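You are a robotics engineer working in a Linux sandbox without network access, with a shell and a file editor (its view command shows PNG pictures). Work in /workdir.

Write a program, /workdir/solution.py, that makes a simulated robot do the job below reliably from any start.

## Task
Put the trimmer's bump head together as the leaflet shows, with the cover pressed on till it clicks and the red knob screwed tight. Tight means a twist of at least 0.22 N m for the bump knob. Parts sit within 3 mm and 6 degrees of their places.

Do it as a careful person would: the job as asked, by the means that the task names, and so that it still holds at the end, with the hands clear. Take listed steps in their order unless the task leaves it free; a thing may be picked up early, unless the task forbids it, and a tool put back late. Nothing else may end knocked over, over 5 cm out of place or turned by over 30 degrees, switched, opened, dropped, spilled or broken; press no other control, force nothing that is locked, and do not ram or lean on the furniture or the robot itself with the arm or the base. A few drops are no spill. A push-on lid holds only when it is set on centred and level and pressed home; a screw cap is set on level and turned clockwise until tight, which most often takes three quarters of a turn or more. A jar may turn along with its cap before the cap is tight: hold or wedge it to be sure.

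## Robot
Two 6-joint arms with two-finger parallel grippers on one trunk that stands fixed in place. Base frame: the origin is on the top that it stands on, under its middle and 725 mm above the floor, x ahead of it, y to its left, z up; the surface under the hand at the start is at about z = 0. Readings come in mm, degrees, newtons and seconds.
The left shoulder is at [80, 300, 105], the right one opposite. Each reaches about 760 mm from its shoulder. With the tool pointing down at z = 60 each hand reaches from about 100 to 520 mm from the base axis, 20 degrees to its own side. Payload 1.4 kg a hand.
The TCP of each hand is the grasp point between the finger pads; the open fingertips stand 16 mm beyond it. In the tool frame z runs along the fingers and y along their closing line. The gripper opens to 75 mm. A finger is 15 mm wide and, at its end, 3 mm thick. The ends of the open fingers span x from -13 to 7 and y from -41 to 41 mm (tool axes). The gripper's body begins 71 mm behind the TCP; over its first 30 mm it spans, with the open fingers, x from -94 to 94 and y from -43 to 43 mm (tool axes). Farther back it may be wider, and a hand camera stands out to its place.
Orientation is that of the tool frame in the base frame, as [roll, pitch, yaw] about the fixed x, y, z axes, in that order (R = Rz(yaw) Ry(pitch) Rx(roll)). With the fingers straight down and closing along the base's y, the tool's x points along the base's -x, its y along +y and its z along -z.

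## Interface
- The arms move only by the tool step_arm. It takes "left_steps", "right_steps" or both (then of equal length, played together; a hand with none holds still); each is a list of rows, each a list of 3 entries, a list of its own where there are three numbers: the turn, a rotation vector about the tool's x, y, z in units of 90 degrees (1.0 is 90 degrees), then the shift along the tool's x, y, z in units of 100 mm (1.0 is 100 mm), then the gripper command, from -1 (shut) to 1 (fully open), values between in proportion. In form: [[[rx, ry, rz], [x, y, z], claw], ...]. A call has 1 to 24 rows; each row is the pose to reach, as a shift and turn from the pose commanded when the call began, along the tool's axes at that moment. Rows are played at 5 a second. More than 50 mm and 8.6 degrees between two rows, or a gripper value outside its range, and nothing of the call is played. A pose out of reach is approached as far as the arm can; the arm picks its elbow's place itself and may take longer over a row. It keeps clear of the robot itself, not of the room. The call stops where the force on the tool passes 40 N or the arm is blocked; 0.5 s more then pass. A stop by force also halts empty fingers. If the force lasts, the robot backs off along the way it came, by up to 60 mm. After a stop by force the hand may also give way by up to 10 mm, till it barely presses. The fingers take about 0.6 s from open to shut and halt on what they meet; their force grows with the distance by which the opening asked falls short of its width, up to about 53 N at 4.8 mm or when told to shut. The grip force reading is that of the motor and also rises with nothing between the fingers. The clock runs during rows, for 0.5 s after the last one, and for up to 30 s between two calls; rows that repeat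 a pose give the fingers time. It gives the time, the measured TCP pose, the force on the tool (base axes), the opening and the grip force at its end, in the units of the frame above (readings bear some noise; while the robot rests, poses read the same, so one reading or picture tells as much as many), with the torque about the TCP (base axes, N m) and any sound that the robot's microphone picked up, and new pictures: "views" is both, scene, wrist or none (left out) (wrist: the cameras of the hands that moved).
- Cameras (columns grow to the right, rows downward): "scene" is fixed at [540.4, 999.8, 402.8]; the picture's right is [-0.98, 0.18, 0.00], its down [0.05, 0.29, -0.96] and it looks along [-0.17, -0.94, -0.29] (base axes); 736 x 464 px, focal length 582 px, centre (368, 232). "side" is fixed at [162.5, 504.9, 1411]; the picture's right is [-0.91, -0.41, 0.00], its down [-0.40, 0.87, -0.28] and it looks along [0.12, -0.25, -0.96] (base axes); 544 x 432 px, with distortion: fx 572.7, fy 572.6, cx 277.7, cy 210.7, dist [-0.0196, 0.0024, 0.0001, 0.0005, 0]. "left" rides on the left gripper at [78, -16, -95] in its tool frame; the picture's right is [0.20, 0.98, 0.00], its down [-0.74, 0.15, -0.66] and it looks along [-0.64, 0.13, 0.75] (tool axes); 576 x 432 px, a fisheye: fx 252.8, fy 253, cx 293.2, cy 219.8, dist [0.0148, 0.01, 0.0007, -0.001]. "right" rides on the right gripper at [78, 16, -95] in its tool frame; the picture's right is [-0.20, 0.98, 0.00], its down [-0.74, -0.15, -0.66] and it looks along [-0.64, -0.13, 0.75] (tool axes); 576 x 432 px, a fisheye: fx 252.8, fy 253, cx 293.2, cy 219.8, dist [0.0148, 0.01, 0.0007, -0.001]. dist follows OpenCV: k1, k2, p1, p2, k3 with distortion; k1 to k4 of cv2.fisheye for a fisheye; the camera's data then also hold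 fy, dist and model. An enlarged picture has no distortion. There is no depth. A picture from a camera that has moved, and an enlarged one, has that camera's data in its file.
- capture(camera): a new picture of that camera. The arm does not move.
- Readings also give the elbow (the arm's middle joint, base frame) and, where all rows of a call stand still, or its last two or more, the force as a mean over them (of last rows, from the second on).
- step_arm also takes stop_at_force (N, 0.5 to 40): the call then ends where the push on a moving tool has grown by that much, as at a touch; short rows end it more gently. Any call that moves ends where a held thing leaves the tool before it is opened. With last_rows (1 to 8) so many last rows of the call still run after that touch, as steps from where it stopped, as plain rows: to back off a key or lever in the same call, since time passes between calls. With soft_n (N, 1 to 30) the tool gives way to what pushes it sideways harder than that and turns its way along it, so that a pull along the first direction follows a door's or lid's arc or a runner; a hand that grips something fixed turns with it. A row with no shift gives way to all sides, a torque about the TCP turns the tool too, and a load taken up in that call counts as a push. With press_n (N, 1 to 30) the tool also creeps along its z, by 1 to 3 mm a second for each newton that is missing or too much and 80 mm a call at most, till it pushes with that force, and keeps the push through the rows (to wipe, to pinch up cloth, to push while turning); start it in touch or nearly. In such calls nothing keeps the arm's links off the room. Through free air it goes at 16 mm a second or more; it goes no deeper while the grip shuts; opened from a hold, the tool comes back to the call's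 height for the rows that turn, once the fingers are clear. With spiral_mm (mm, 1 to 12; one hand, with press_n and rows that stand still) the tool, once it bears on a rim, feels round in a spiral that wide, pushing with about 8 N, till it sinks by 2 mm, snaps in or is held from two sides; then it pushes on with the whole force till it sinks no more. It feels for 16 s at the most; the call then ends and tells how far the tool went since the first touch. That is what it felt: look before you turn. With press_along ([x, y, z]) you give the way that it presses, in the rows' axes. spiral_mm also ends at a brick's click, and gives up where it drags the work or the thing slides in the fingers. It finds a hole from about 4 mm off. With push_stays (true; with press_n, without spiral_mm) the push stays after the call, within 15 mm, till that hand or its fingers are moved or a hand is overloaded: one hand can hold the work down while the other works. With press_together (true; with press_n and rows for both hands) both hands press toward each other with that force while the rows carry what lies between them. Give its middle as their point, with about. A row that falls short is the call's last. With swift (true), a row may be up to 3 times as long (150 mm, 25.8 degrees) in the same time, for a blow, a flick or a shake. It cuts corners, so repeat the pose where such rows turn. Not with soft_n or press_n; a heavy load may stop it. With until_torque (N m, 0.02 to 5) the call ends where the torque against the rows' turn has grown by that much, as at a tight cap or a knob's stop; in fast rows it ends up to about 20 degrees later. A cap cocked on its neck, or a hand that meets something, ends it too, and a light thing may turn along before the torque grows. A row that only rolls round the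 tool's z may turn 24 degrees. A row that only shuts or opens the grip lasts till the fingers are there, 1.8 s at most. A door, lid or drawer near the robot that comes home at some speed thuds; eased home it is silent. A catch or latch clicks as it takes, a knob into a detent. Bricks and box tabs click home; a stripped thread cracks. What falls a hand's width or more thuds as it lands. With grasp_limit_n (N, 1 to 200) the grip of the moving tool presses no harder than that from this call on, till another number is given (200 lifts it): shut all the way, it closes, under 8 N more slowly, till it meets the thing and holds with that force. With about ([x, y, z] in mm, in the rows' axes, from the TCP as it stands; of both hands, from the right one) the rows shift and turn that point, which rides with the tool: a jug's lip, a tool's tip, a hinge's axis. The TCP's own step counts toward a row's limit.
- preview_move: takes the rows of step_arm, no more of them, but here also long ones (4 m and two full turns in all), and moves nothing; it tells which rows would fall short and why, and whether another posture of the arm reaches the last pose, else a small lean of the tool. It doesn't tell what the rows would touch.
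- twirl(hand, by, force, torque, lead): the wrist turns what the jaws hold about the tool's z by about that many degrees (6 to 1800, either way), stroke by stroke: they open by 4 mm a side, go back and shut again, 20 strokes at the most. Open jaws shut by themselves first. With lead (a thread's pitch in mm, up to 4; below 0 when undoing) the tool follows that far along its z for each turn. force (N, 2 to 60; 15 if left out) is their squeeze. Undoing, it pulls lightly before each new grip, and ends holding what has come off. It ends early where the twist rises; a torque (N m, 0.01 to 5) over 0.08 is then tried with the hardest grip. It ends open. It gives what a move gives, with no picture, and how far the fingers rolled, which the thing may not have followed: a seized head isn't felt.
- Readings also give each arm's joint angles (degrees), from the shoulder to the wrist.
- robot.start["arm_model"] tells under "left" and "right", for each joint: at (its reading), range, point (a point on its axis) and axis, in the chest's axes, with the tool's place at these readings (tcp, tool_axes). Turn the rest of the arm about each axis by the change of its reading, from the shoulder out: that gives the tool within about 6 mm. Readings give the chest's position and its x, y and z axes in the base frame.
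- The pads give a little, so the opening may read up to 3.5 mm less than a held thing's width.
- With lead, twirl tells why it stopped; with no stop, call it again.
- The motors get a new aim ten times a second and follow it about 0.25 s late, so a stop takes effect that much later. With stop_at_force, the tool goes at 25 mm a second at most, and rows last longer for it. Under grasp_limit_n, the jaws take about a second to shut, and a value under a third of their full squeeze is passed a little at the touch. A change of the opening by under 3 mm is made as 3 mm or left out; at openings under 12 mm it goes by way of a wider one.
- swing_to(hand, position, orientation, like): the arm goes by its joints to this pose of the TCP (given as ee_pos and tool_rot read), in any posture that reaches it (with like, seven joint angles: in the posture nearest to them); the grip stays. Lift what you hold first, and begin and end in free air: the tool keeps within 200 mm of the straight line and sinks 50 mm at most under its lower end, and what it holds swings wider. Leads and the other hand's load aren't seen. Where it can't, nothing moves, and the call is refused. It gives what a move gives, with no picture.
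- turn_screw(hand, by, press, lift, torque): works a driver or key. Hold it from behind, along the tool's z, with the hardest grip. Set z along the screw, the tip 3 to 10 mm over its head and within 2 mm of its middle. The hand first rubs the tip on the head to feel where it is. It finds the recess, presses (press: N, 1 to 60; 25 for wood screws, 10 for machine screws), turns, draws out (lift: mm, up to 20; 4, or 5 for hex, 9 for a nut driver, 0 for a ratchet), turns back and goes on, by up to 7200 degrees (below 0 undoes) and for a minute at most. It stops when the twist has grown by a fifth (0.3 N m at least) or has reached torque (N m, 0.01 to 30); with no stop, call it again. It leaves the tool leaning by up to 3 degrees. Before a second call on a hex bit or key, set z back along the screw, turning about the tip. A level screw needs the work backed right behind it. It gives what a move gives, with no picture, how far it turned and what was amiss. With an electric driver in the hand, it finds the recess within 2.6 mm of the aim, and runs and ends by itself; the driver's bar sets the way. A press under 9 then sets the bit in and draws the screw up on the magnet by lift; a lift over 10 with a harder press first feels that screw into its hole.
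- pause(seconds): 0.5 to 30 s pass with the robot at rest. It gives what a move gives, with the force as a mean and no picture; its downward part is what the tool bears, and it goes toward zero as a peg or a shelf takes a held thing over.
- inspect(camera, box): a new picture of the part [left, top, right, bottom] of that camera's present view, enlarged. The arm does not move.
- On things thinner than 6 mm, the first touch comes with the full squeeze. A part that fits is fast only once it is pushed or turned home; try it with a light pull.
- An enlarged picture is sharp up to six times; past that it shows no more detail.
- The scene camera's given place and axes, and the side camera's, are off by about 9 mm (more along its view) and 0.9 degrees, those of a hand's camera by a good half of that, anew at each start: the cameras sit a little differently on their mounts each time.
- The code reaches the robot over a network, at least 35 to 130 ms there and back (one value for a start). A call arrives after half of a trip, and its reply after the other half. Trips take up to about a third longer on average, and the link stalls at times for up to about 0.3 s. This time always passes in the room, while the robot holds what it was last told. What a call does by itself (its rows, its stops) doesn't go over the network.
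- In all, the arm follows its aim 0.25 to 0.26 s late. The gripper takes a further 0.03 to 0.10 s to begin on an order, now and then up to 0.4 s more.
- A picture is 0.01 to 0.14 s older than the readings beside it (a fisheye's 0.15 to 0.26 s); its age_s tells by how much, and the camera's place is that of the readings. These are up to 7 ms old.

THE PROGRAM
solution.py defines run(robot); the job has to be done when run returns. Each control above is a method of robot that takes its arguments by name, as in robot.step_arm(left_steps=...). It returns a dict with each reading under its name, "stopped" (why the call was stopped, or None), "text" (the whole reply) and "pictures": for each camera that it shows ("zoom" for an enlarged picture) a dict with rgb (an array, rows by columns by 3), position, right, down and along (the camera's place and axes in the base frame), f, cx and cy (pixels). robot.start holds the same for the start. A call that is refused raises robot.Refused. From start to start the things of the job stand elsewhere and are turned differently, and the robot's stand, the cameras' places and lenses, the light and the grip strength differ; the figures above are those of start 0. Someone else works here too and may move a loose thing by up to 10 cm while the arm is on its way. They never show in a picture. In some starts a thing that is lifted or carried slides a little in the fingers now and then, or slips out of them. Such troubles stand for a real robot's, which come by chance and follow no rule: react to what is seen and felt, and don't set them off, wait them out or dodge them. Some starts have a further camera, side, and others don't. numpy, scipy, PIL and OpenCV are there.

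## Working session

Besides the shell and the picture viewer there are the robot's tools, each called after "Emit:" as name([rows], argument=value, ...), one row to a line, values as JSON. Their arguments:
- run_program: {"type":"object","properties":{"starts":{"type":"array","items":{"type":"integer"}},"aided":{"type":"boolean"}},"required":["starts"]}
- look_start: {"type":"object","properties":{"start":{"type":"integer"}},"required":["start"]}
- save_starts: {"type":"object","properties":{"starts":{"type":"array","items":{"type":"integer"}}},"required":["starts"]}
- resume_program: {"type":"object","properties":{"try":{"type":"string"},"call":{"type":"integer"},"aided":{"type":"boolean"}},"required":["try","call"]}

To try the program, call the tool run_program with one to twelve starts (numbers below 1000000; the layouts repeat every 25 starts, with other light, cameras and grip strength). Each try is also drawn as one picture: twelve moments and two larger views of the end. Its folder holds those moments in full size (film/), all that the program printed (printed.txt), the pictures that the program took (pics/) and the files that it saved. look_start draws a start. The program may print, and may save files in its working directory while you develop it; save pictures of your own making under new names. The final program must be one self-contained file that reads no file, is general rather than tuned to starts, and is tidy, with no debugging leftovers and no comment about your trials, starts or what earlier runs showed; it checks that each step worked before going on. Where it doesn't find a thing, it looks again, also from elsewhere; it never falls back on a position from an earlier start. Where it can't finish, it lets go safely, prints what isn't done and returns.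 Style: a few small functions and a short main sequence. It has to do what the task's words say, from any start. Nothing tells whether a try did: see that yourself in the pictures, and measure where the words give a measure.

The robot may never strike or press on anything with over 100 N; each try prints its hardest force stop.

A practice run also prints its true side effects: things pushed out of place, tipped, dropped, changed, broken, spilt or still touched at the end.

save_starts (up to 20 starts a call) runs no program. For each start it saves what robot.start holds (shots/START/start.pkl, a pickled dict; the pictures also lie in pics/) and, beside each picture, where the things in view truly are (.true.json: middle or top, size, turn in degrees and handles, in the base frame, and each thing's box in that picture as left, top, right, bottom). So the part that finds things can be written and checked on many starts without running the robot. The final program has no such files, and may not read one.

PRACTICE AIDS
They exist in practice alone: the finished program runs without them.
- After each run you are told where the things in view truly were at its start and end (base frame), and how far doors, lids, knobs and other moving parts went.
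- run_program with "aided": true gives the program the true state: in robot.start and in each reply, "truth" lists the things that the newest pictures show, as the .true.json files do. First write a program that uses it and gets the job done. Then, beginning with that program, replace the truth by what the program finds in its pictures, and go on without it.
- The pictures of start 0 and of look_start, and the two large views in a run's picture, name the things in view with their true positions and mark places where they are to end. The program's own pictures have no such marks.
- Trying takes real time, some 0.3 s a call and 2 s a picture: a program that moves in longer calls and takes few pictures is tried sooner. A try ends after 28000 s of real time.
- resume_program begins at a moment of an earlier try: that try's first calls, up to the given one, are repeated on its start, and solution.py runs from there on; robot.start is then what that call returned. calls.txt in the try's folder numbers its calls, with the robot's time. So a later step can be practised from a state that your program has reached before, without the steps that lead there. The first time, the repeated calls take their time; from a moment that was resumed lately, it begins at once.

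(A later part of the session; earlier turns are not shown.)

```bash
cd /workdir; python3 -c "
import pickle,json,numpy as np
s=pickle.load(open('shots/0/start.pkl','rb'))
for k,v in s.items():
    if k=='pictures':
        for c,p in v.items(): print(c,{a:(b.shape if a=='rgb' else b) for a,b in p.items()})
    else: print(k,v)
for i in range(25):
    t=json.load(open(f'shots/{i}/pics/000_scene.true.json'))
    s=pickle.load(open(f'shots/{i}/start.pkl','rb'))
    print(i,list(s['pictures']),s['pictures']['scene']['position'],s['left_ee_pos'],s['right_ee_pos'])
    for th in t['things']: print('    ',th['name'],th['centre'],th['size'],th['yaw'],th['tilt'], 'box' in th)
"; python3 -c "
import cv2,scipy,numpy;print(cv2.__version__,scipy.__version__,numpy.__version__)"; python3 -c "import matplotlib; print(matplotlib.__version__)"; python3 -c "import torch"; python3 -c "import sklearn"; which gcc g++ cc
```

```text
stopped None
text t: 0.0
left_ee_pos: [395.9, 296.8, 112.4]
left_tool_rot: [-179.7, -1.7, -179.9]
left_contact_force: [0.3, 0.1, 0.2]
left_ft_torque: [0.01, -0.01, 0.02]
left_width: 75.0
left_gripper_force: 0.0
left_joint angles: [0.4, 25.8, 0.0, 76.0, 79.9, 89.7, 0.4]
left_elbow: [195.0, 299.0, 343.1]
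right_ee_pos: [395.3, -297.0, 120.9]
right_tool_rot: [179.9, -2.6, 179.9]
right_contact_force: [-0.2, 0.7, -0.6]
right_ft_torque: [0.0, 0.05, -0.04]
right_width: 75.0
right_gripper_force: 0.0
right_joint angles: [0.4, 26.7, 0.0, 73.0, 82.9, 89.8, 0.5]
right_elbow: [199.0, -299.0, 340.9]
chest position: [0.1, 0.0, 105.2]
chest axes: [[1.0, 0.0, 0.0], [0.0, 1.0, 0.0], [0.0, 0.0, 1.0]]
t 0.0
left_ee_pos [395.9, 296.8, 112.4]
left_tool_rot [-179.7, -1.7, -179.9]
left_contact_force [0.3, 0.1, 0.2]
left_ft_torque [0.01, -0.01, 0.02]
left_width 75.0
left_gripper_force 0.0
left_joint angles [0.4, 25.8, 0.0, 76.0, 79.9, 89.7, 0.4]
left_elbow [195.0, 299.0, 343.1]
right_ee_pos [395.3, -297.0, 120.9]
right_tool_rot [179.9, -2.6, 179.9]
right_contact_force [-0.2, 0.7, -0.6]
right_ft_torque [0.0, 0.05, -0.04]
right_width 75.0
right_gripper_force 0.0
right_joint angles [0.4, 26.7, 0.0, 73.0, 82.9, 89.8, 0.5]
right_elbow [199.0, -299.0, 340.9]
chest position [0.1, 0.0, 105.2]
chest axes [[1.0, 0.0, 0.0], [0.0, 1.0, 0.0], [0.0, 0.0, 1.0]]
scene {'position': array([540.4, 999.8, 402.8]), 'right': array([-0.9845,  0.1755,  0.    ]), 'down': array([ 0.0511,  0.2866, -0.9567]), 'along': array([-0.1679, -0.9418, -0.2911]), 'f': 582.1, 'cx': 368.0, 'cy': 232.0, 'age_s': 0.033, 'rgb': (464, 736, 3)}
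right {'position': array([ 321.5, -280.1,  219. ]), 'right': array([ 0.206 ,  0.9785, -0.0041]), 'down': array([ 0.7659, -0.1587,  0.6231]), 'along': array([ 0.6091, -0.1316, -0.7822]), 'f': 252.8, 'cx': 293.2, 'cy': 219.8, 'fy': 253.0, 'dist': array([ 0.0148,  0.01  ,  0.0007, -0.001 ]), 'model': 'fisheye', 'age_s': 0.186, 'rgb': (432, 576, 3)}
left {'position': array([321.2, 282. , 209.1]), 'right': array([-0.2029,  0.9791,  0.0037]), 'down': array([0.7567, 0.1545, 0.6352]), 'along': array([ 0.6214,  0.1317, -0.7723]), 'f': 252.8, 'cx': 293.2, 'cy': 219.8, 'fy': 253.0, 'dist': array([ 0.0148,  0.01  ,  0.0007, -0.001 ]), 'model': 'fisheye', 'age_s': 0.235, 'rgb': (432, 576, 3)}
side {'position': array([ 162.5,  504.9, 1411. ]), 'right': array([-0.91  , -0.4145,  0.    ]), 'down': array([-0.3981,  0.874 , -0.2786]), 'along': array([ 0.1155, -0.2535, -0.9604]), 'f': 572.7, 'cx': 277.7, 'cy': 210.7, 'fy': 572.6, 'dist': array([-0.0196,  0.0024,  0.0001,  0.0005,  0.    ]), 'model': 'radial', 'age_s': 0.037, 'rgb': (432, 544, 3)}
arm_model {'left': {'at': [0.35, 25.81, 0.0, 76.0, 79.89, 89.71, 0.45], 'range': [[-148.0, 173.0], [-88.0, 118.0], [0.0, 0.0], [2.0, 175.0], [-88.0, 88.0], [2.0, 178.0], [-118.0, 118.0]], 'point': [[60.0, 300.0, -40.9], [80.0, 299.9, 0.0], [80.0, 299.9, 0.0], [195.0, 299.2, 237.7], [447.0, 297.6, 246.2], [484.3, 297.4, 171.1], [443.8, 297.5, 137.0]], 'axis': [[0.0, 0.0, -1.0], [0.0061, 1.0, 0.0], [0.0, 0.0, 0.0], [0.0061, 1.0, 0.0], [0.0061, 1.0, 0.0], [0.9995, -0.0061, -0.0299], [0.0299, 0.0048, 0.9995]], 'slides': [False, False, False, False, False, False, False], 'tcp': [395.9, 296.8, 7.4], 'tool_axes': [[-0.9996, -0.0017, 0.0299], [-0.0019, 1.0, -0.0047], [-0.0299, -0.0048, -0.9995]]}, 'right': {'at': [0.38, 26.68, 0.0, 73.02, 82.92, 89.83, 0.48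], 'range': [[-148.0, 173.0], [-88.0, 118.0], [0.0, 0.0], [2.0, 175.0], [-88.0, 88.0], [2.0, 178.0], [-118.0, 118.0]], 'point': [[60.0, -300.0, -40.9], [80.0, -299.8, 0.0], [80.0, -299.8, 0.0], [198.5, -299.1, 235.9], [450.1, -297.4, 253.8], [486.2, -297.2, 178.1], [445.1, -297.4, 144.6]], 'axis': [[0.0, 0.0, 1.0], [-0.0065, 1.0, 0.0], [0.0, 0.0, 0.0], [-0.0065, 1.0, 0.0], [-0.0065, 1.0, 0.0], [-0.9989, -0.0065, 0.0455], [-0.0456, 0.0027, -0.999]], 'slides': [False, False, False, False, False, False, False], 'tcp': [395.2, -296.9, 15.8], 'tool_axes': [[-0.999, 0.0018, 0.0456], [0.0019, 1.0, 0.0026], [-0.0456, 0.0027, -0.999]]}}
0 ['scene', 'right', 'left', 'side'] [540.4 999.8 402.8] [395.9, 296.8, 112.4] [395.3, -297.0, 120.9]
     line eyelet [529.0, 420.0, 8.0] [12.0, 18.0, 16.0] -40.0 0 True
     line eyelet [438.0, 375.0, 8.0] [12.0, 18.0, 16.0] -25.0 0 True
     coil spring [562.0, 150.0, 12.0] [22.0, 22.0, 24.0] 115.0 0 True
     line spool [160.0, 114.0, 24.0] [62.0, 62.0, 47.0] -54.0 0 True
     spool cover [128.0, -91.0, 11.0] [98.0, 98.0, 22.0] -47.0 0 True
     bump knob [282.0, 44.0, 13.0] [42.0, 42.0, 26.0] 31.0 0 True
     flower pot [346.0, -375.0, 37.0] [80.0, 80.0, 74.0] -135.0 0 False
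     flower pot [233.0, -445.0, 60.0] [130.0, 130.0, 120.0] -135.0 0 True
     leaflet [687.0, 37.0, 133.0] [420.0, 193.0, 265.0] -137.0 0 True
1 ['scene', 'right', 'left', 'side'] [ 570.5 1219.   691.1] [397.5, 296.8, 110.5] [396.6, -296.9, 118.9]
     line eyelet [302.0, 116.0, 8.0] [12.0, 18.0, 16.0] 129.0 0 True
     line eyelet [523.0, 211.0, 8.0] [12.0, 18.0, 16.0] -84.0 0 True
     coil spring [266.0, 83.0, 12.0] [22.0, 22.0, 24.0] -90.0 0 True
     line spool [459.0, 382.0, 24.0] [62.0, 62.0, 47.0] -76.0 0 True
     spool cover [356.0, -48.0, 11.0] [98.0, 98.0, 22.0] -111.0 0 True
     bump knob [523.0, 80.0, 13.0] [42.0, 42.0, 26.0] -6.0 0 True
     flower pot [382.0, -410.0, 37.0] [80.0, 80.0, 74.0] -135.0 0 True
     flower pot [269.0, -481.0, 60.0] [130.0, 130.0, 120.0] -135.0 0 True
     leaflet [691.0, -21.0, 133.0] [420.0, 193.0, 265.0] -141.0 0 True
2 ['scene', 'right', 'left', 'side'] [677.8 927.7 523.2] [187.0, 628.5, 109.0] [397.4, -296.5, 118.7]
     line eyelet [224.0, 460.0, 8.0] [12.0, 18.0, 16.0] -35.0 0 True
     line eyelet [385.0, 306.0, 8.0] [12.0, 18.0, 16.0] -25.0 0 True
     coil spring [173.0, 494.0, 12.0] [22.0, 22.0, 24.0] -39.0 0 True
     line spool [180.0, 172.0, 24.0] [62.0, 62.0, 47.0] 49.0 0 True
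     spool cover [267.0, 51.0, 11.0] [98.0, 98.0, 22.0] -85.0 0 True
     bump knob [197.0, 387.0, 13.0] [42.0, 42.0, 26.0] 73.0 0 True
     flower pot [580.0, -250.0, 60.0] [130.0, 130.0, 120.0] -90.0 0 True
     flower pot [610.0, -120.0, 37.0] [80.0, 80.0, 74.0] -90.0 0 True
     twine ball [580.0, 780.0, 34.0] [78.0, 68.0, 68.0] -90.0 0 False
3 ['scene', 'right', 'left', 'side'] [-399.8 -343.7  530.3] [397.8, 296.5, 115.3] [307.2, -296.9, 122.7]
     line eyelet [365.0, 331.0, 8.0] [12.0, 18.0, 16.0] -159.0 0 True
     line eyelet [470.0, 57.0, 8.0] [12.0, 18.0, 16.0] 125.0 0 True
     coil spring [327.0, 164.0, 12.0] [22.0, 22.0, 24.0] 154.0 0 True
     line spool [506.0, 161.0, 24.0] [62.0, 62.0, 47.0] 148.0 0 True
     spool cover [188.0, -42.0, 11.0] [98.0, 98.0, 22.0] -34.0 0 True
     bump knob [425.0, -5.0, 13.0] [42.0, 42.0, 26.0] 172.0 0 True
     flower pot [346.0, -445.0, 37.0] [80.0, 80.0, 74.0] -135.0 0 False
     flower pot [233.0, -516.0, 60.0] [130.0, 130.0, 120.0] -135.0 0 False
     leaflet [581.0, -104.0, 133.0] [420.0, 193.0, 265.0] -130.0 0 True
4 ['scene', 'right', 'left', 'side'] [-559.2   19.6  532.2] [397.4, 296.6, 116.6] [305.7, -297.3, 124.7]
     line eyelet [209.0, 181.0, 8.0] [12.0, 18.0, 16.0] 78.0 0 True
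     line eyelet [363.0, -116.0, 8.0] [12.0, 18.0, 16.0] 130.0 0 True
     coil spring [395.0, 144.0, 12.0] [22.0, 22.0, 24.0] -50.0 0 True
     line spool [412.0, -34.0, 24.0] [62.0, 62.0, 47.0] -21.0 0 True
     spool cover [256.0, -146.0, 11.0] [98.0, 98.0, 22.0] -16.0 0 True
     bump knob [142.0, 84.0, 13.0] [42.0, 42.0, 26.0] 108.0 0 True
     flower pot [311.0, -481.0, 37.0] [80.0, 80.0, 74.0] -135.0 0 True
     flower pot [198.0, -552.0, 60.0] [130.0, 130.0, 120.0] -135.0 0 False
     leaflet [593.0, -131.0, 133.0] [420.0, 193.0, 265.0] -138.0 0 True
5 ['scene', 'right', 'left', 'side'] [-408.5 -369.8  342.1] [398.6, 296.3, 122.3] [305.0, -297.0, 123.8]
     line eyelet [329.0, 248.0, 8.0] [12.0, 18.0, 16.0] 97.0 0 True
     line eyelet [541.0, 297.0, 8.0] [12.0, 18.0, 16.0] 77.0 0 True
     coil spring [430.0, 39.0, 12.0] [22.0, 22.0, 24.0] -135.0 0 True
     line spool [249.0, 78.0, 24.0] [62.0, 62.0, 47.0] -45.0 0 True
     spool cover [236.0, -88.0, 11.0] [98.0, 98.0, 22.0] 50.0 0 True
     bump knob [431.0, -43.0, 13.0] [42.0, 42.0, 26.0] -86.0 0 True
     flower pot [382.0, -410.0, 37.0] [80.0, 80.0, 74.0] -135.0 0 False
     flower pot [269.0, -481.0, 60.0] [130.0, 130.0, 120.0] -135.0 0 False
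     leaflet [549.0, -149.0, 133.0] [420.0, 193.0, 265.0] -136.0 0 True
6 ['scene', 'right', 'left', 'side'] [-374.3 -608.3  347. ] [397.2, 296.6, 112.6] [394.2, -297.0, 120.8]
     line eyelet [186.0, 151.0, 8.0] [12.0, 18.0, 16.0] -87.0 0 True
     line eyelet [262.0, 97.0, 8.0] [12.0, 18.0, 16.0] -130.0 0 True
     coil spring [334.0, 209.0, 12.0] [22.0, 22.0, 24.0] -107.0 0 True
     line spool [193.0, 47.0, 24.0] [62.0, 62.0, 47.0] 0.0 0 True
     spool cover [288.0, -137.0, 11.0] [98.0, 98.0, 22.0] 154.0 0 True
     bump knob [411.0, -223.0, 13.0] [42.0, 42.0, 26.0] 138.0 0 True
     leaflet [547.0, 106.0, 133.0] [420.0, 193.0, 265.0] -98.0 0 True
     flower pot [710.0, -320.0, 37.0] [80.0, 80.0, 74.0] -90.0 0 True
     flower pot [680.0, -450.0, 60.0] [130.0, 130.0, 120.0] -90.0 0 False
     twine ball [680.0, 580.0, 34.0] [78.0, 68.0, 68.0] -90.0 0 True
7 ['scene', 'right', 'left', 'side'] [-223.  -716.7  433.6] [387.8, 220.2, 122.9] [397.8, -296.9, 117.6]
     line eyelet [277.0, 372.0, 8.0] [12.0, 18.0, 16.0] 137.0 0 False
     line eyelet [148.0, 115.0, 8.0] [12.0, 18.0, 16.0] 138.0 0 True
     coil spring [289.0, 219.0, 12.0] [22.0, 22.0, 24.0] 59.0 0 True
     line spool [9.0, 144.0, 24.0] [62.0, 62.0, 47.0] -173.0 0 True
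     spool cover [115.0, -146.0, 11.0] [98.0, 98.0, 22.0] -150.0 0 True
     bump knob [166.0, 14.0, 13.0] [42.0, 42.0, 26.0] -147.0 0 True
     leaflet [487.0, 302.0, 133.0] [420.0, 193.0, 265.0] -78.0 0 True
     flower pot [530.0, -300.0, 60.0] [130.0, 130.0, 120.0] -90.0 0 True
     flower pot [560.0, -170.0, 37.0] [80.0, 80.0, 74.0] -90.0 0 True
8 ['scene', 'right', 'left', 'side'] [-512.4  -38.2  431.1] [397.5, 296.8, 109.9] [397.4, -296.9, 118.0]
     line eyelet [380.0, 235.0, 8.0] [12.0, 18.0, 16.0] 172.0 0 True
     line eyelet [436.0, -8.0, 8.0] [12.0, 18.0, 16.0] -19.0 0 True
     coil spring [438.0, 338.0, 12.0] [22.0, 22.0, 24.0] 108.0 0 True
     line spool [251.0, 1.0, 24.0] [62.0, 62.0, 47.0] -115.0 0 True
     spool cover [222.0, -157.0, 11.0] [98.0, 98.0, 22.0] 140.0 0 True
     bump knob [274.0, 101.0, 13.0] [42.0, 42.0, 26.0] -25.0 0 True
     flower pot [382.0, -410.0, 37.0] [80.0, 80.0, 74.0] -135.0 0 False
     flower pot [269.0, -481.0, 60.0] [130.0, 130.0, 120.0] -135.0 0 False
     leaflet [648.0, -30.0, 133.0] [420.0, 193.0, 265.0] -137.0 0 True
9 ['scene', 'right', 'left', 'side'] [-543.1 -289.3  340.5] [397.1, 296.6, 117.1] [292.4, -375.6, 125.4]
     line eyelet [318.0, -78.0, 8.0] [12.0, 18.0, 16.0] 12.0 0 True
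     line eyelet [247.0, -16.0, 8.0] [12.0, 18.0, 16.0] 84.0 0 True
     coil spring [352.0, 264.0, 12.0] [22.0, 22.0, 24.0] -148.0 0 True
     line spool [383.0, 2.0, 24.0] [62.0, 62.0, 47.0] 31.0 0 True
     spool cover [161.0, -118.0, 11.0] [98.0, 98.0, 22.0] -176.0 0 True
     bump knob [455.0, 214.0, 13.0] [42.0, 42.0, 26.0] 42.0 0 True
     flower pot [276.0, -445.0, 37.0] [80.0, 80.0, 74.0] -135.0 0 True
     flower pot [163.0, -516.0, 60.0] [130.0, 130.0, 120.0] -135.0 0 False
     leaflet [506.0, -106.0, 133.0] [420.0, 193.0, 265.0] -134.0 0 True
10 ['scene', 'right', 'left', 'side'] [1071.4  395.6  368.1] [398.2, 296.7, 111.7] [395.0, -296.4, 120.2]
     line eyelet [461.0, 96.0, 8.0] [12.0, 18.0, 16.0] -122.0 0 True
     line eyelet [446.0, -209.0, 8.0] [12.0, 18.0, 16.0] -112.0 0 True
     coil spring [500.0, -149.0, 12.0] [22.0, 22.0, 24.0] 70.0 0 True
     line spool [400.0, 1.0, 24.0] [62.0, 62.0, 47.0] 130.0 0 True
     spool cover [259.0, 44.0, 11.0] [98.0, 98.0, 22.0] -33.0 0 True
     bump knob [166.0, -113.0, 13.0] [42.0, 42.0, 26.0] 97.0 0 True
     leaflet [379.0, -411.0, 133.0] [420.0, 193.0, 265.0] -177.0 0 True
11 ['scene', 'right', 'left', 'side'] [  15.7 -119.1 1006.7] [398.2, 296.7, 111.8] [395.0, -296.7, 120.4]
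     line eyelet [425.0, 56.0, 8.0] [12.0, 18.0, 16.0] 98.0 0 True
     line eyelet [382.0, 109.0, 8.0] [12.0, 18.0, 16.0] 96.0 0 True
     coil spring [338.0, 182.0, 12.0] [22.0, 22.0, 24.0] -6.0 0 True
     line spool [135.0, 3.0, 24.0] [62.0, 62.0, 47.0] 26.0 0 True
     spool cover [339.0, -189.0, 11.0] [98.0, 98.0, 22.0] -63.0 0 True
     bump knob [78.0, 153.0, 13.0] [42.0, 42.0, 26.0] -164.0 0 True
     leaflet [555.0, 133.0, 133.0] [420.0, 193.0, 265.0] -88.0 0 True
     flower pot [610.0, -320.0, 37.0] [80.0, 80.0, 74.0] -90.0 0 True
     flower pot [580.0, -450.0, 60.0] [130.0, 130.0, 120.0] -90.0 0 True
     twine ball [580.0, 580.0, 34.0] [78.0, 68.0, 68.0] -90.0 0 True
12 ['scene', 'right', 'left', 'side'] [ 128.8  336.4 1036.6] [397.9, 296.8, 122.4] [309.1, -297.9, 180.1]
     line eyelet [473.0, 376.0, 8.0] [12.0, 18.0, 16.0] 137.0 0 True
     line eyelet [375.0, 104.0, 8.0] [12.0, 18.0, 16.0] 163.0 0 True
     coil spring [468.0, 159.0, 12.0] [22.0, 22.0, 24.0] -112.0 0 True
     line spool [368.0, 218.0, 24.0] [62.0, 62.0, 47.0] 53.0 0 True
     spool cover [300.0, -62.0, 11.0] [98.0, 98.0, 22.0] -41.0 0 True
     bump knob [188.0, -94.0, 13.0] [42.0, 42.0, 26.0] 96.0 0 True
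     flower pot [240.0, -410.0, 37.0] [80.0, 80.0, 74.0] -135.0 0 True
     flower pot [127.0, -481.0, 60.0] [130.0, 130.0, 120.0] -135.0 0 False
     leaflet [516.0, -89.0, 133.0] [420.0, 193.0, 265.0] -136.0 0 True
13 ['scene', 'right', 'left', 'side'] [-733.8  242.   575.3] [307.9, 297.8, 113.8] [397.6, -296.4, 118.1]
     line eyelet [366.0, 86.0, 8.0] [12.0, 18.0, 16.0] 128.0 0 True
     line eyelet [330.0, 72.0, 8.0] [12.0, 18.0, 16.0] 88.0 0 True
     coil spring [233.0, 46.0, 12.0] [22.0, 22.0, 24.0] 142.0 0 True
     line spool [194.0, -168.0, 24.0] [62.0, 62.0, 47.0] -102.0 0 True
     spool cover [527.0, -275.0, 11.0] [98.0, 98.0, 22.0] 117.0 0 True
     bump knob [307.0, -252.0, 13.0] [42.0, 42.0, 26.0] 23.0 0 True
     leaflet [524.0, 166.0, 133.0] [420.0, 193.0, 265.0] -58.0 0 True
     twine ball [212.0, 537.0, 34.0] [78.0, 68.0, 68.0] -45.0 0 True
14 ['scene', 'right', 'left', 'side'] [-281.3 -511.1  566.1] [397.4, 296.5, 102.5] [398.4, -296.6, 119.4]
     line eyelet [412.0, 87.0, 8.0] [12.0, 18.0, 16.0] -114.0 0 True
     line eyelet [266.0, 406.0, 8.0] [12.0, 18.0, 16.0] -15.0 0 True
     coil spring [271.0, 62.0, 12.0] [22.0, 22.0, 24.0] 179.0 0 True
     line spool [562.0, 1.0, 24.0] [62.0, 62.0, 47.0] -118.0 0 True
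     spool cover [303.0, -140.0, 11.0] [98.0, 98.0, 22.0] 70.0 0 True
     bump knob [385.0, 27.0, 13.0] [42.0, 42.0, 26.0] -146.0 0 True
     leaflet [635.0, 287.0, 133.0] [420.0, 193.0, 265.0] -93.0 0 True
     flower pot [680.0, -350.0, 60.0] [130.0, 130.0, 120.0] -90.0 0 True
     flower pot [710.0, -220.0, 37.0] [80.0, 80.0, 74.0] -90.0 0 True
15 ['scene', 'right', 'left', 'side'] [-595.9   28.5  356.8] [398.1, 296.7, 118.1] [305.5, -297.3, 124.0]
     line eyelet [218.0, 199.0, 8.0] [12.0, 18.0, 16.0] 67.0 0 True
     line eyelet [471.0, 179.0, 8.0] [12.0, 18.0, 16.0] 169.0 0 True
     coil spring [531.0, 189.0, 12.0] [22.0, 22.0, 24.0] -46.0 0 True
     line spool [258.0, 132.0, 24.0] [62.0, 62.0, 47.0] 137.0 0 True
     spool cover [211.0, -85.0, 11.0] [98.0, 98.0, 22.0] 119.0 0 True
     bump knob [507.0, 79.0, 13.0] [42.0, 42.0, 26.0] 137.0 0 False
     flower pot [346.0, -445.0, 37.0] [80.0, 80.0, 74.0] -135.0 0 False
     flower pot [233.0, -516.0, 60.0] [130.0, 130.0, 120.0] -135.0 0 False
     leaflet [603.0, -115.0, 133.0] [420.0, 193.0, 265.0] -131.0 0 True
16 ['scene', 'right', 'left', 'side'] [-805.8  128.6  658. ] [305.4, 297.2, 126.0] [398.1, -296.5, 117.5]
     line eyelet [223.0, 179.0, 8.0] [12.0, 18.0, 16.0] 106.0 0 True
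     line eyelet [74.0, -59.0, 8.0] [12.0, 18.0, 16.0] -125.0 0 True
     coil spring [367.0, 34.0, 12.0] [22.0, 22.0, 24.0] 132.0 0 True
     line spool [494.0, -219.0, 24.0] [62.0, 62.0, 47.0] 11.0 0 True
     spool cover [245.0, -139.0, 11.0] [98.0, 98.0, 22.0] 72.0 0 True
     bump knob [184.0, 49.0, 13.0] [42.0, 42.0, 26.0] -19.0 0 True
     leaflet [533.0, 173.0, 133.0] [420.0, 193.0, 265.0] -47.0 0 True
     twine ball [212.0, 537.0, 34.0] [78.0, 68.0, 68.0] -45.0 0 True
17 ['scene', 'right', 'left', 'side'] [ 505.2 1360.5  507. ] [398.2, 296.8, 120.0] [306.4, -297.0, 178.7]
     line eyelet [542.0, 319.0, 8.0] [12.0, 18.0, 16.0] -90.0 0 True
     line eyelet [450.0, 266.0, 8.0] [12.0, 18.0, 16.0] 44.0 0 True
     coil spring [596.0, 290.0, 12.0] [22.0, 22.0, 24.0] -109.0 0 True
     line spool [299.0, 288.0, 24.0] [62.0, 62.0, 47.0] -1.0 0 True
     spool cover [225.0, 172.0, 11.0] [98.0, 98.0, 22.0] -15.0 0 True
     bump knob [290.0, 16.0, 13.0] [42.0, 42.0, 26.0] 81.0 0 True
     flower pot [346.0, -375.0, 37.0] [80.0, 80.0, 74.0] -135.0 0 False
     flower pot [233.0, -445.0, 60.0] [130.0, 130.0, 120.0] -135.0 0 True
     leaflet [503.0, -131.0, 133.0] [420.0, 193.0, 265.0] -145.0 0 True
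18 ['scene', 'right', 'left', 'side'] [-876.7   14.5  388.3] [306.4, 296.8, 118.0] [396.1, -296.9, 122.5]
     line eyelet [260.0, 176.0, 8.0] [12.0, 18.0, 16.0] -158.0 0 True
     line eyelet [262.0, -84.0, 8.0] [12.0, 18.0, 16.0] 65.0 0 True
     coil spring [421.0, 34.0, 12.0] [22.0, 22.0, 24.0] 125.0 0 True
     line spool [322.0, -277.0, 24.0] [62.0, 62.0, 47.0] -83.0 0 True
     spool cover [492.0, -353.0, 11.0] [98.0, 98.0, 22.0] -61.0 0 True
     bump knob [596.0, -229.0, 13.0] [42.0, 42.0, 26.0] 168.0 0 True
     twine ball [283.0, 467.0, 34.0] [78.0, 68.0, 68.0] -45.0 0 True
     leaflet [567.0, 103.0, 133.0] [420.0, 193.0, 265.0] -52.0 0 True
19 ['scene', 'right', 'left', 'side'] [478.2 909.  402.4] [397.1, 296.9, 106.8] [397.8, -296.2, 118.1]
     line eyelet [537.0, 170.0, 8.0] [12.0, 18.0, 16.0] 63.0 0 True
     line eyelet [358.0, 358.0, 8.0] [12.0, 18.0, 16.0] -7.0 0 True
     coil spring [418.0, 265.0, 12.0] [22.0, 22.0, 24.0] 1.0 0 True
     line spool [158.0, 73.0, 24.0] [62.0, 62.0, 47.0] -92.0 0 True
     spool cover [230.0, -192.0, 11.0] [98.0, 98.0, 22.0] 148.0 0 True
     bump knob [506.0, 222.0, 13.0] [42.0, 42.0, 26.0] -53.0 0 True
     flower pot [346.0, -375.0, 37.0] [80.0, 80.0, 74.0] -135.0 0 True
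     flower pot [233.0, -445.0, 60.0] [130.0, 130.0, 120.0] -135.0 0 True
     leaflet [653.0, 12.0, 133.0] [420.0, 193.0, 265.0] -138.0 0 True
20 ['scene', 'right', 'left', 'side'] [1301.   781.3  574.5] [396.9, 296.6, 113.7] [397.4, -296.8, 117.6]
     line eyelet [467.0, 312.0, 8.0] [12.0, 18.0, 16.0] 23.0 0 True
     line eyelet [322.0, 40.0, 8.0] [12.0, 18.0, 16.0] 110.0 0 True
     coil spring [459.0, 212.0, 12.0] [22.0, 22.0, 24.0] -34.0 0 True
     line spool [308.0, 403.0, 24.0] [62.0, 62.0, 47.0] -18.0 0 True
     spool cover [389.0, -158.0, 11.0] [98.0, 98.0, 22.0] -17.0 0 True
     bump knob [241.0, 2.0, 13.0] [42.0, 42.0, 26.0] -142.0 0 True
     flower pot [346.0, -375.0, 37.0] [80.0, 80.0, 74.0] -135.0 0 True
     flower pot [233.0, -445.0, 60.0] [130.0, 130.0, 120.0] -135.0 0 True
     leaflet [633.0, 50.0, 133.0] [420.0, 193.0, 265.0] -121.0 0 True
21 ['scene', 'right', 'left', 'side'] [-466.6  191.7  560.3] [398.3, 295.9, 115.1] [397.7, -297.2, 117.7]
     line eyelet [494.0, 142.0, 8.0] [12.0, 18.0, 16.0] 107.0 0 True
     line eyelet [476.0, 259.0, 8.0] [12.0, 18.0, 16.0] 35.0 0 True
     coil spring [316.0, 142.0, 12.0] [22.0, 22.0, 24.0] 55.0 0 True
     line spool [275.0, 266.0, 24.0] [62.0, 62.0, 47.0] 28.0 0 True
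     spool cover [254.0, -214.0, 11.0] [98.0, 98.0, 22.0] 92.0 0 True
     bump knob [239.0, 106.0, 13.0] [42.0, 42.0, 26.0] -119.0 0 True
     flower pot [346.0, -445.0, 37.0] [80.0, 80.0, 74.0] -135.0 0 True
     flower pot [233.0, -516.0, 60.0] [130.0, 130.0, 120.0] -135.0 0 True
     leaflet [683.0, -27.0, 133.0] [420.0, 193.0, 265.0] -143.0 0 True
22 ['scene', 'right', 'left', 'side'] [-378.  -300.5  558. ] [397.8, 296.4, 120.8] [397.8, -296.7, 116.7]
     line eyelet [272.0, 89.0, 8.0] [12.0, 18.0, 16.0] -148.0 0 True
     line eyelet [18.0, 164.0, 8.0] [12.0, 18.0, 16.0] -15.0 0 True
     coil spring [222.0, -6.0, 12.0] [22.0, 22.0, 24.0] -62.0 0 True
     line spool [664.0, 75.0, 24.0] [62.0, 62.0, 47.0] -77.0 0 True
     spool cover [543.0, 79.0, 11.0] [98.0, 98.0, 22.0] -98.0 0 True
     bump knob [203.0, 187.0, 13.0] [42.0, 42.0, 26.0] 136.0 0 True
     leaflet [451.0, 374.0, 133.0] [420.0, 193.0, 265.0] -6.0 0 True
     flower pot [770.0, 460.0, 37.0] [80.0, 80.0, 74.0] 0.0 0 False
23 ['scene', 'right', 'left', 'side'] [-377.2  660.3  387.9] [398.0, 296.4, 110.0] [397.5, -296.7, 118.2]
     line eyelet [171.0, -22.0, 8.0] [12.0, 18.0, 16.0] 100.0 0 True
     line eyelet [358.0, -84.0, 8.0] [12.0, 18.0, 16.0] -2.0 0 True
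     coil spring [442.0, 135.0, 12.0] [22.0, 22.0, 24.0] -117.0 0 True
     line spool [238.0, 66.0, 24.0] [62.0, 62.0, 47.0] -46.0 0 True
     spool cover [489.0, -250.0, 11.0] [98.0, 98.0, 22.0] -13.0 0 True
     bump knob [259.0, -154.0, 13.0] [42.0, 42.0, 26.0] 148.0 0 True
     leaflet [604.0, 181.0, 133.0] [420.0, 193.0, 265.0] -82.0 0 True
     flower pot [710.0, -320.0, 37.0] [80.0, 80.0, 74.0] -90.0 0 True
     flower pot [680.0, -450.0, 60.0] [130.0, 130.0, 120.0] -90.0 0 True
     twine ball [680.0, 580.0, 34.0] [78.0, 68.0, 68.0] -90.0 0 False
24 ['scene', 'right', 'left', 'side'] [1268.5  685.7  664.8] [397.4, 296.5, 110.9] [395.5, -297.5, 119.8]
     line eyelet [454.0, 136.0, 8.0] [12.0, 18.0, 16.0] -124.0 0 True
     line eyelet [511.0, 252.0, 8.0] [12.0, 18.0, 16.0] 104.0 0 True
     coil spring [549.0, 96.0, 12.0] [22.0, 22.0, 24.0] 158.0 0 True
     line spool [332.0, 295.0, 24.0] [62.0, 62.0, 47.0] -20.0 0 True
     spool cover [311.0, 7.0, 11.0] [98.0, 98.0, 22.0] -133.0 0 True
     bump knob [207.0, 202.0, 13.0] [42.0, 42.0, 26.0] -51.0 0 True
     flower pot [382.0, -339.0, 37.0] [80.0, 80.0, 74.0] -135.0 0 False
     flower pot [269.0, -410.0, 60.0] [130.0, 130.0, 120.0] -135.0 0 True
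     leaflet [608.0, -33.0, 133.0] [420.0, 193.0, 265.0] -137.0 0 True
4.12.0 1.16.1 2.3.5Traceback (most recent call last):
  File "<string>", line 1, in <module>
    import matplotlib; print(matplotlib.__version__)
    ^^^^^^^^^^^^^^^^^
ModuleNotFoundError: No module named 'matplotlib'
Traceback (most recent call last):
  File "<string>", line 1, in <module>
    import torch
ModuleNotFoundError: No module named 'torch'
Traceback (most recent call last):
  File "<string>", line 1, in <module>
    import sklearn
ModuleNotFoundError: No module named 'sklearn'
which: no gcc in (/usr/local/sbin:/usr/local/bin:/usr/sbin:/usr/bin:/sbin:/bin)
which: no g++ in (/usr/local/sbin:/usr/local/bin:/usr/sbin:/usr/bin:/sbin:/bin)
which: no cc in (/usr/local/sbin:/usr/local/bin:/usr/sbin:/usr/bin:/sbin:/bin)
```

```bash
cd /workdir; mkdir -p tmp; cat > tools_m.py <<'E'
import sys,cv2,numpy as np
def montage(files,out,cols=3,scale=1.0,labels=None):
    ims=[cv2.imread(f) if isinstance(f,str) else f for f in files]
    ims=[cv2.resize(i,None,fx=scale,fy=scale,interpolation=cv2.INTER_AREA if scale<1 else cv2.INTER_CUBIC) for i in ims]
    h=max(i.shape[0] for i in ims);w=max(i.shape[1] for i in ims)
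    rows=(len(ims)+cols-1)//cols
    M=np.zeros((rows*h,cols*w,3),np.uint8)
    for k,i in enumerate(ims):
        r,c=divmod(k,cols);M[r*h:r*h+i.shape[0],c*w:c*w+i.shape[1]]=i
        l=labels[k] if labels else (files[k][-28:] if isinstance(files[k],str) else str(k))
        cv2.putText(M,l,(c*w+3,r*h+14),0,0.45,(0,0,0),3);cv2.putText(M,l,(c*w+3,r*h+14),0,0.45,(0,255,255),1)
    cv2.imwrite(out,M)
if __name__=='__main__':
    montage(sys.argv[4:],sys.argv[1],int(sys.argv[2]),float(sys.argv[3]))
E
python3 tools_m.py tmp/m1.png 3 0.85 shots/{1,2,3,4,5,6,7,8,9}/pics/000_scene.png
python3 tools_m.py tmp/m2.png 3 0.85 shots/{10,11,12,13,14,17,20,22,23}/pics/000_scene.png
cat > solution.py <<'E'
def run(robot):
    r=robot.inspect(camera="scene",box=[25,130,320,365])
    print(r["text"])
    for b in ([40,170,130,250],[110,160,200,240],[165,150,245,235],[215,140,285,215],[90,245,170,345],[150,230,225,315],[205,205,310,295]):
        robot.inspect(camera="scene",box=b)
    for b in ([275,360,395,435],[240,290,300,335],[400,230,530,310],[320,250,450,350]):
        robot.inspect(camera="scene",box=b)
    robot.inspect(camera="left",box=[10,20,200,200])
    robot.inspect(camera="left",box=[325,160,395,215])
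E
```

```text
(no output)
```

Emit:
run_program(starts=[0], aided=true)

```text
start 0: the program ran to its end; ended at 2 s after 14 calls; force stops 0; side effects: none; picture: runs/003_start0/film.png
truly, at the start (base frame, mm): line eyelet middle [529.0, 420.0, 8.0], turned -40.0 degrees; line eyelet middle [438.0, 375.0, 8.0], turned -25.0 degrees; coil spring middle [562.0, 150.0, 12.0], turned 115.0 degrees; line spool middle [160.0, 114.0, 24.0], turned -54.0 degrees; spool cover middle [128.0, -91.0, 11.0], turned -47.0 degrees; bump knob middle [282.0, 44.0, 13.0], turned 31.0 degrees; flower pot middle [346.0, -375.0, 37.0], turned -135.0 degrees; flower pot middle [233.0, -445.0, 60.0], turned -135.0 degrees; leaflet middle [687.0, 37.0, 133.0], turned -137.0 degrees
truly, at the end (base frame, mm): line eyelet middle [529.0, 420.0, 8.0], turned -40.0 degrees; line eyelet middle [438.0, 375.0, 8.0], turned -25.0 degrees; coil spring middle [562.0, 150.0, 12.0], turned 115.0 degrees; line spool middle [160.0, 114.0, 24.0], turned -54.0 degrees; spool cover middle [128.0, -91.0, 11.0], turned -47.0 degrees; bump knob middle [282.0, 44.0, 13.0], turned 31.0 degrees; flower pot middle [346.0, -375.0, 37.0], turned -135.0 degrees; flower pot middle [233.0, -445.0, 60.0], turned -135.0 degrees; leaflet middle [687.0, 37.0, 133.0], turned -137.0 degrees
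1.97 times; it has an f, cx and cy of its own
```

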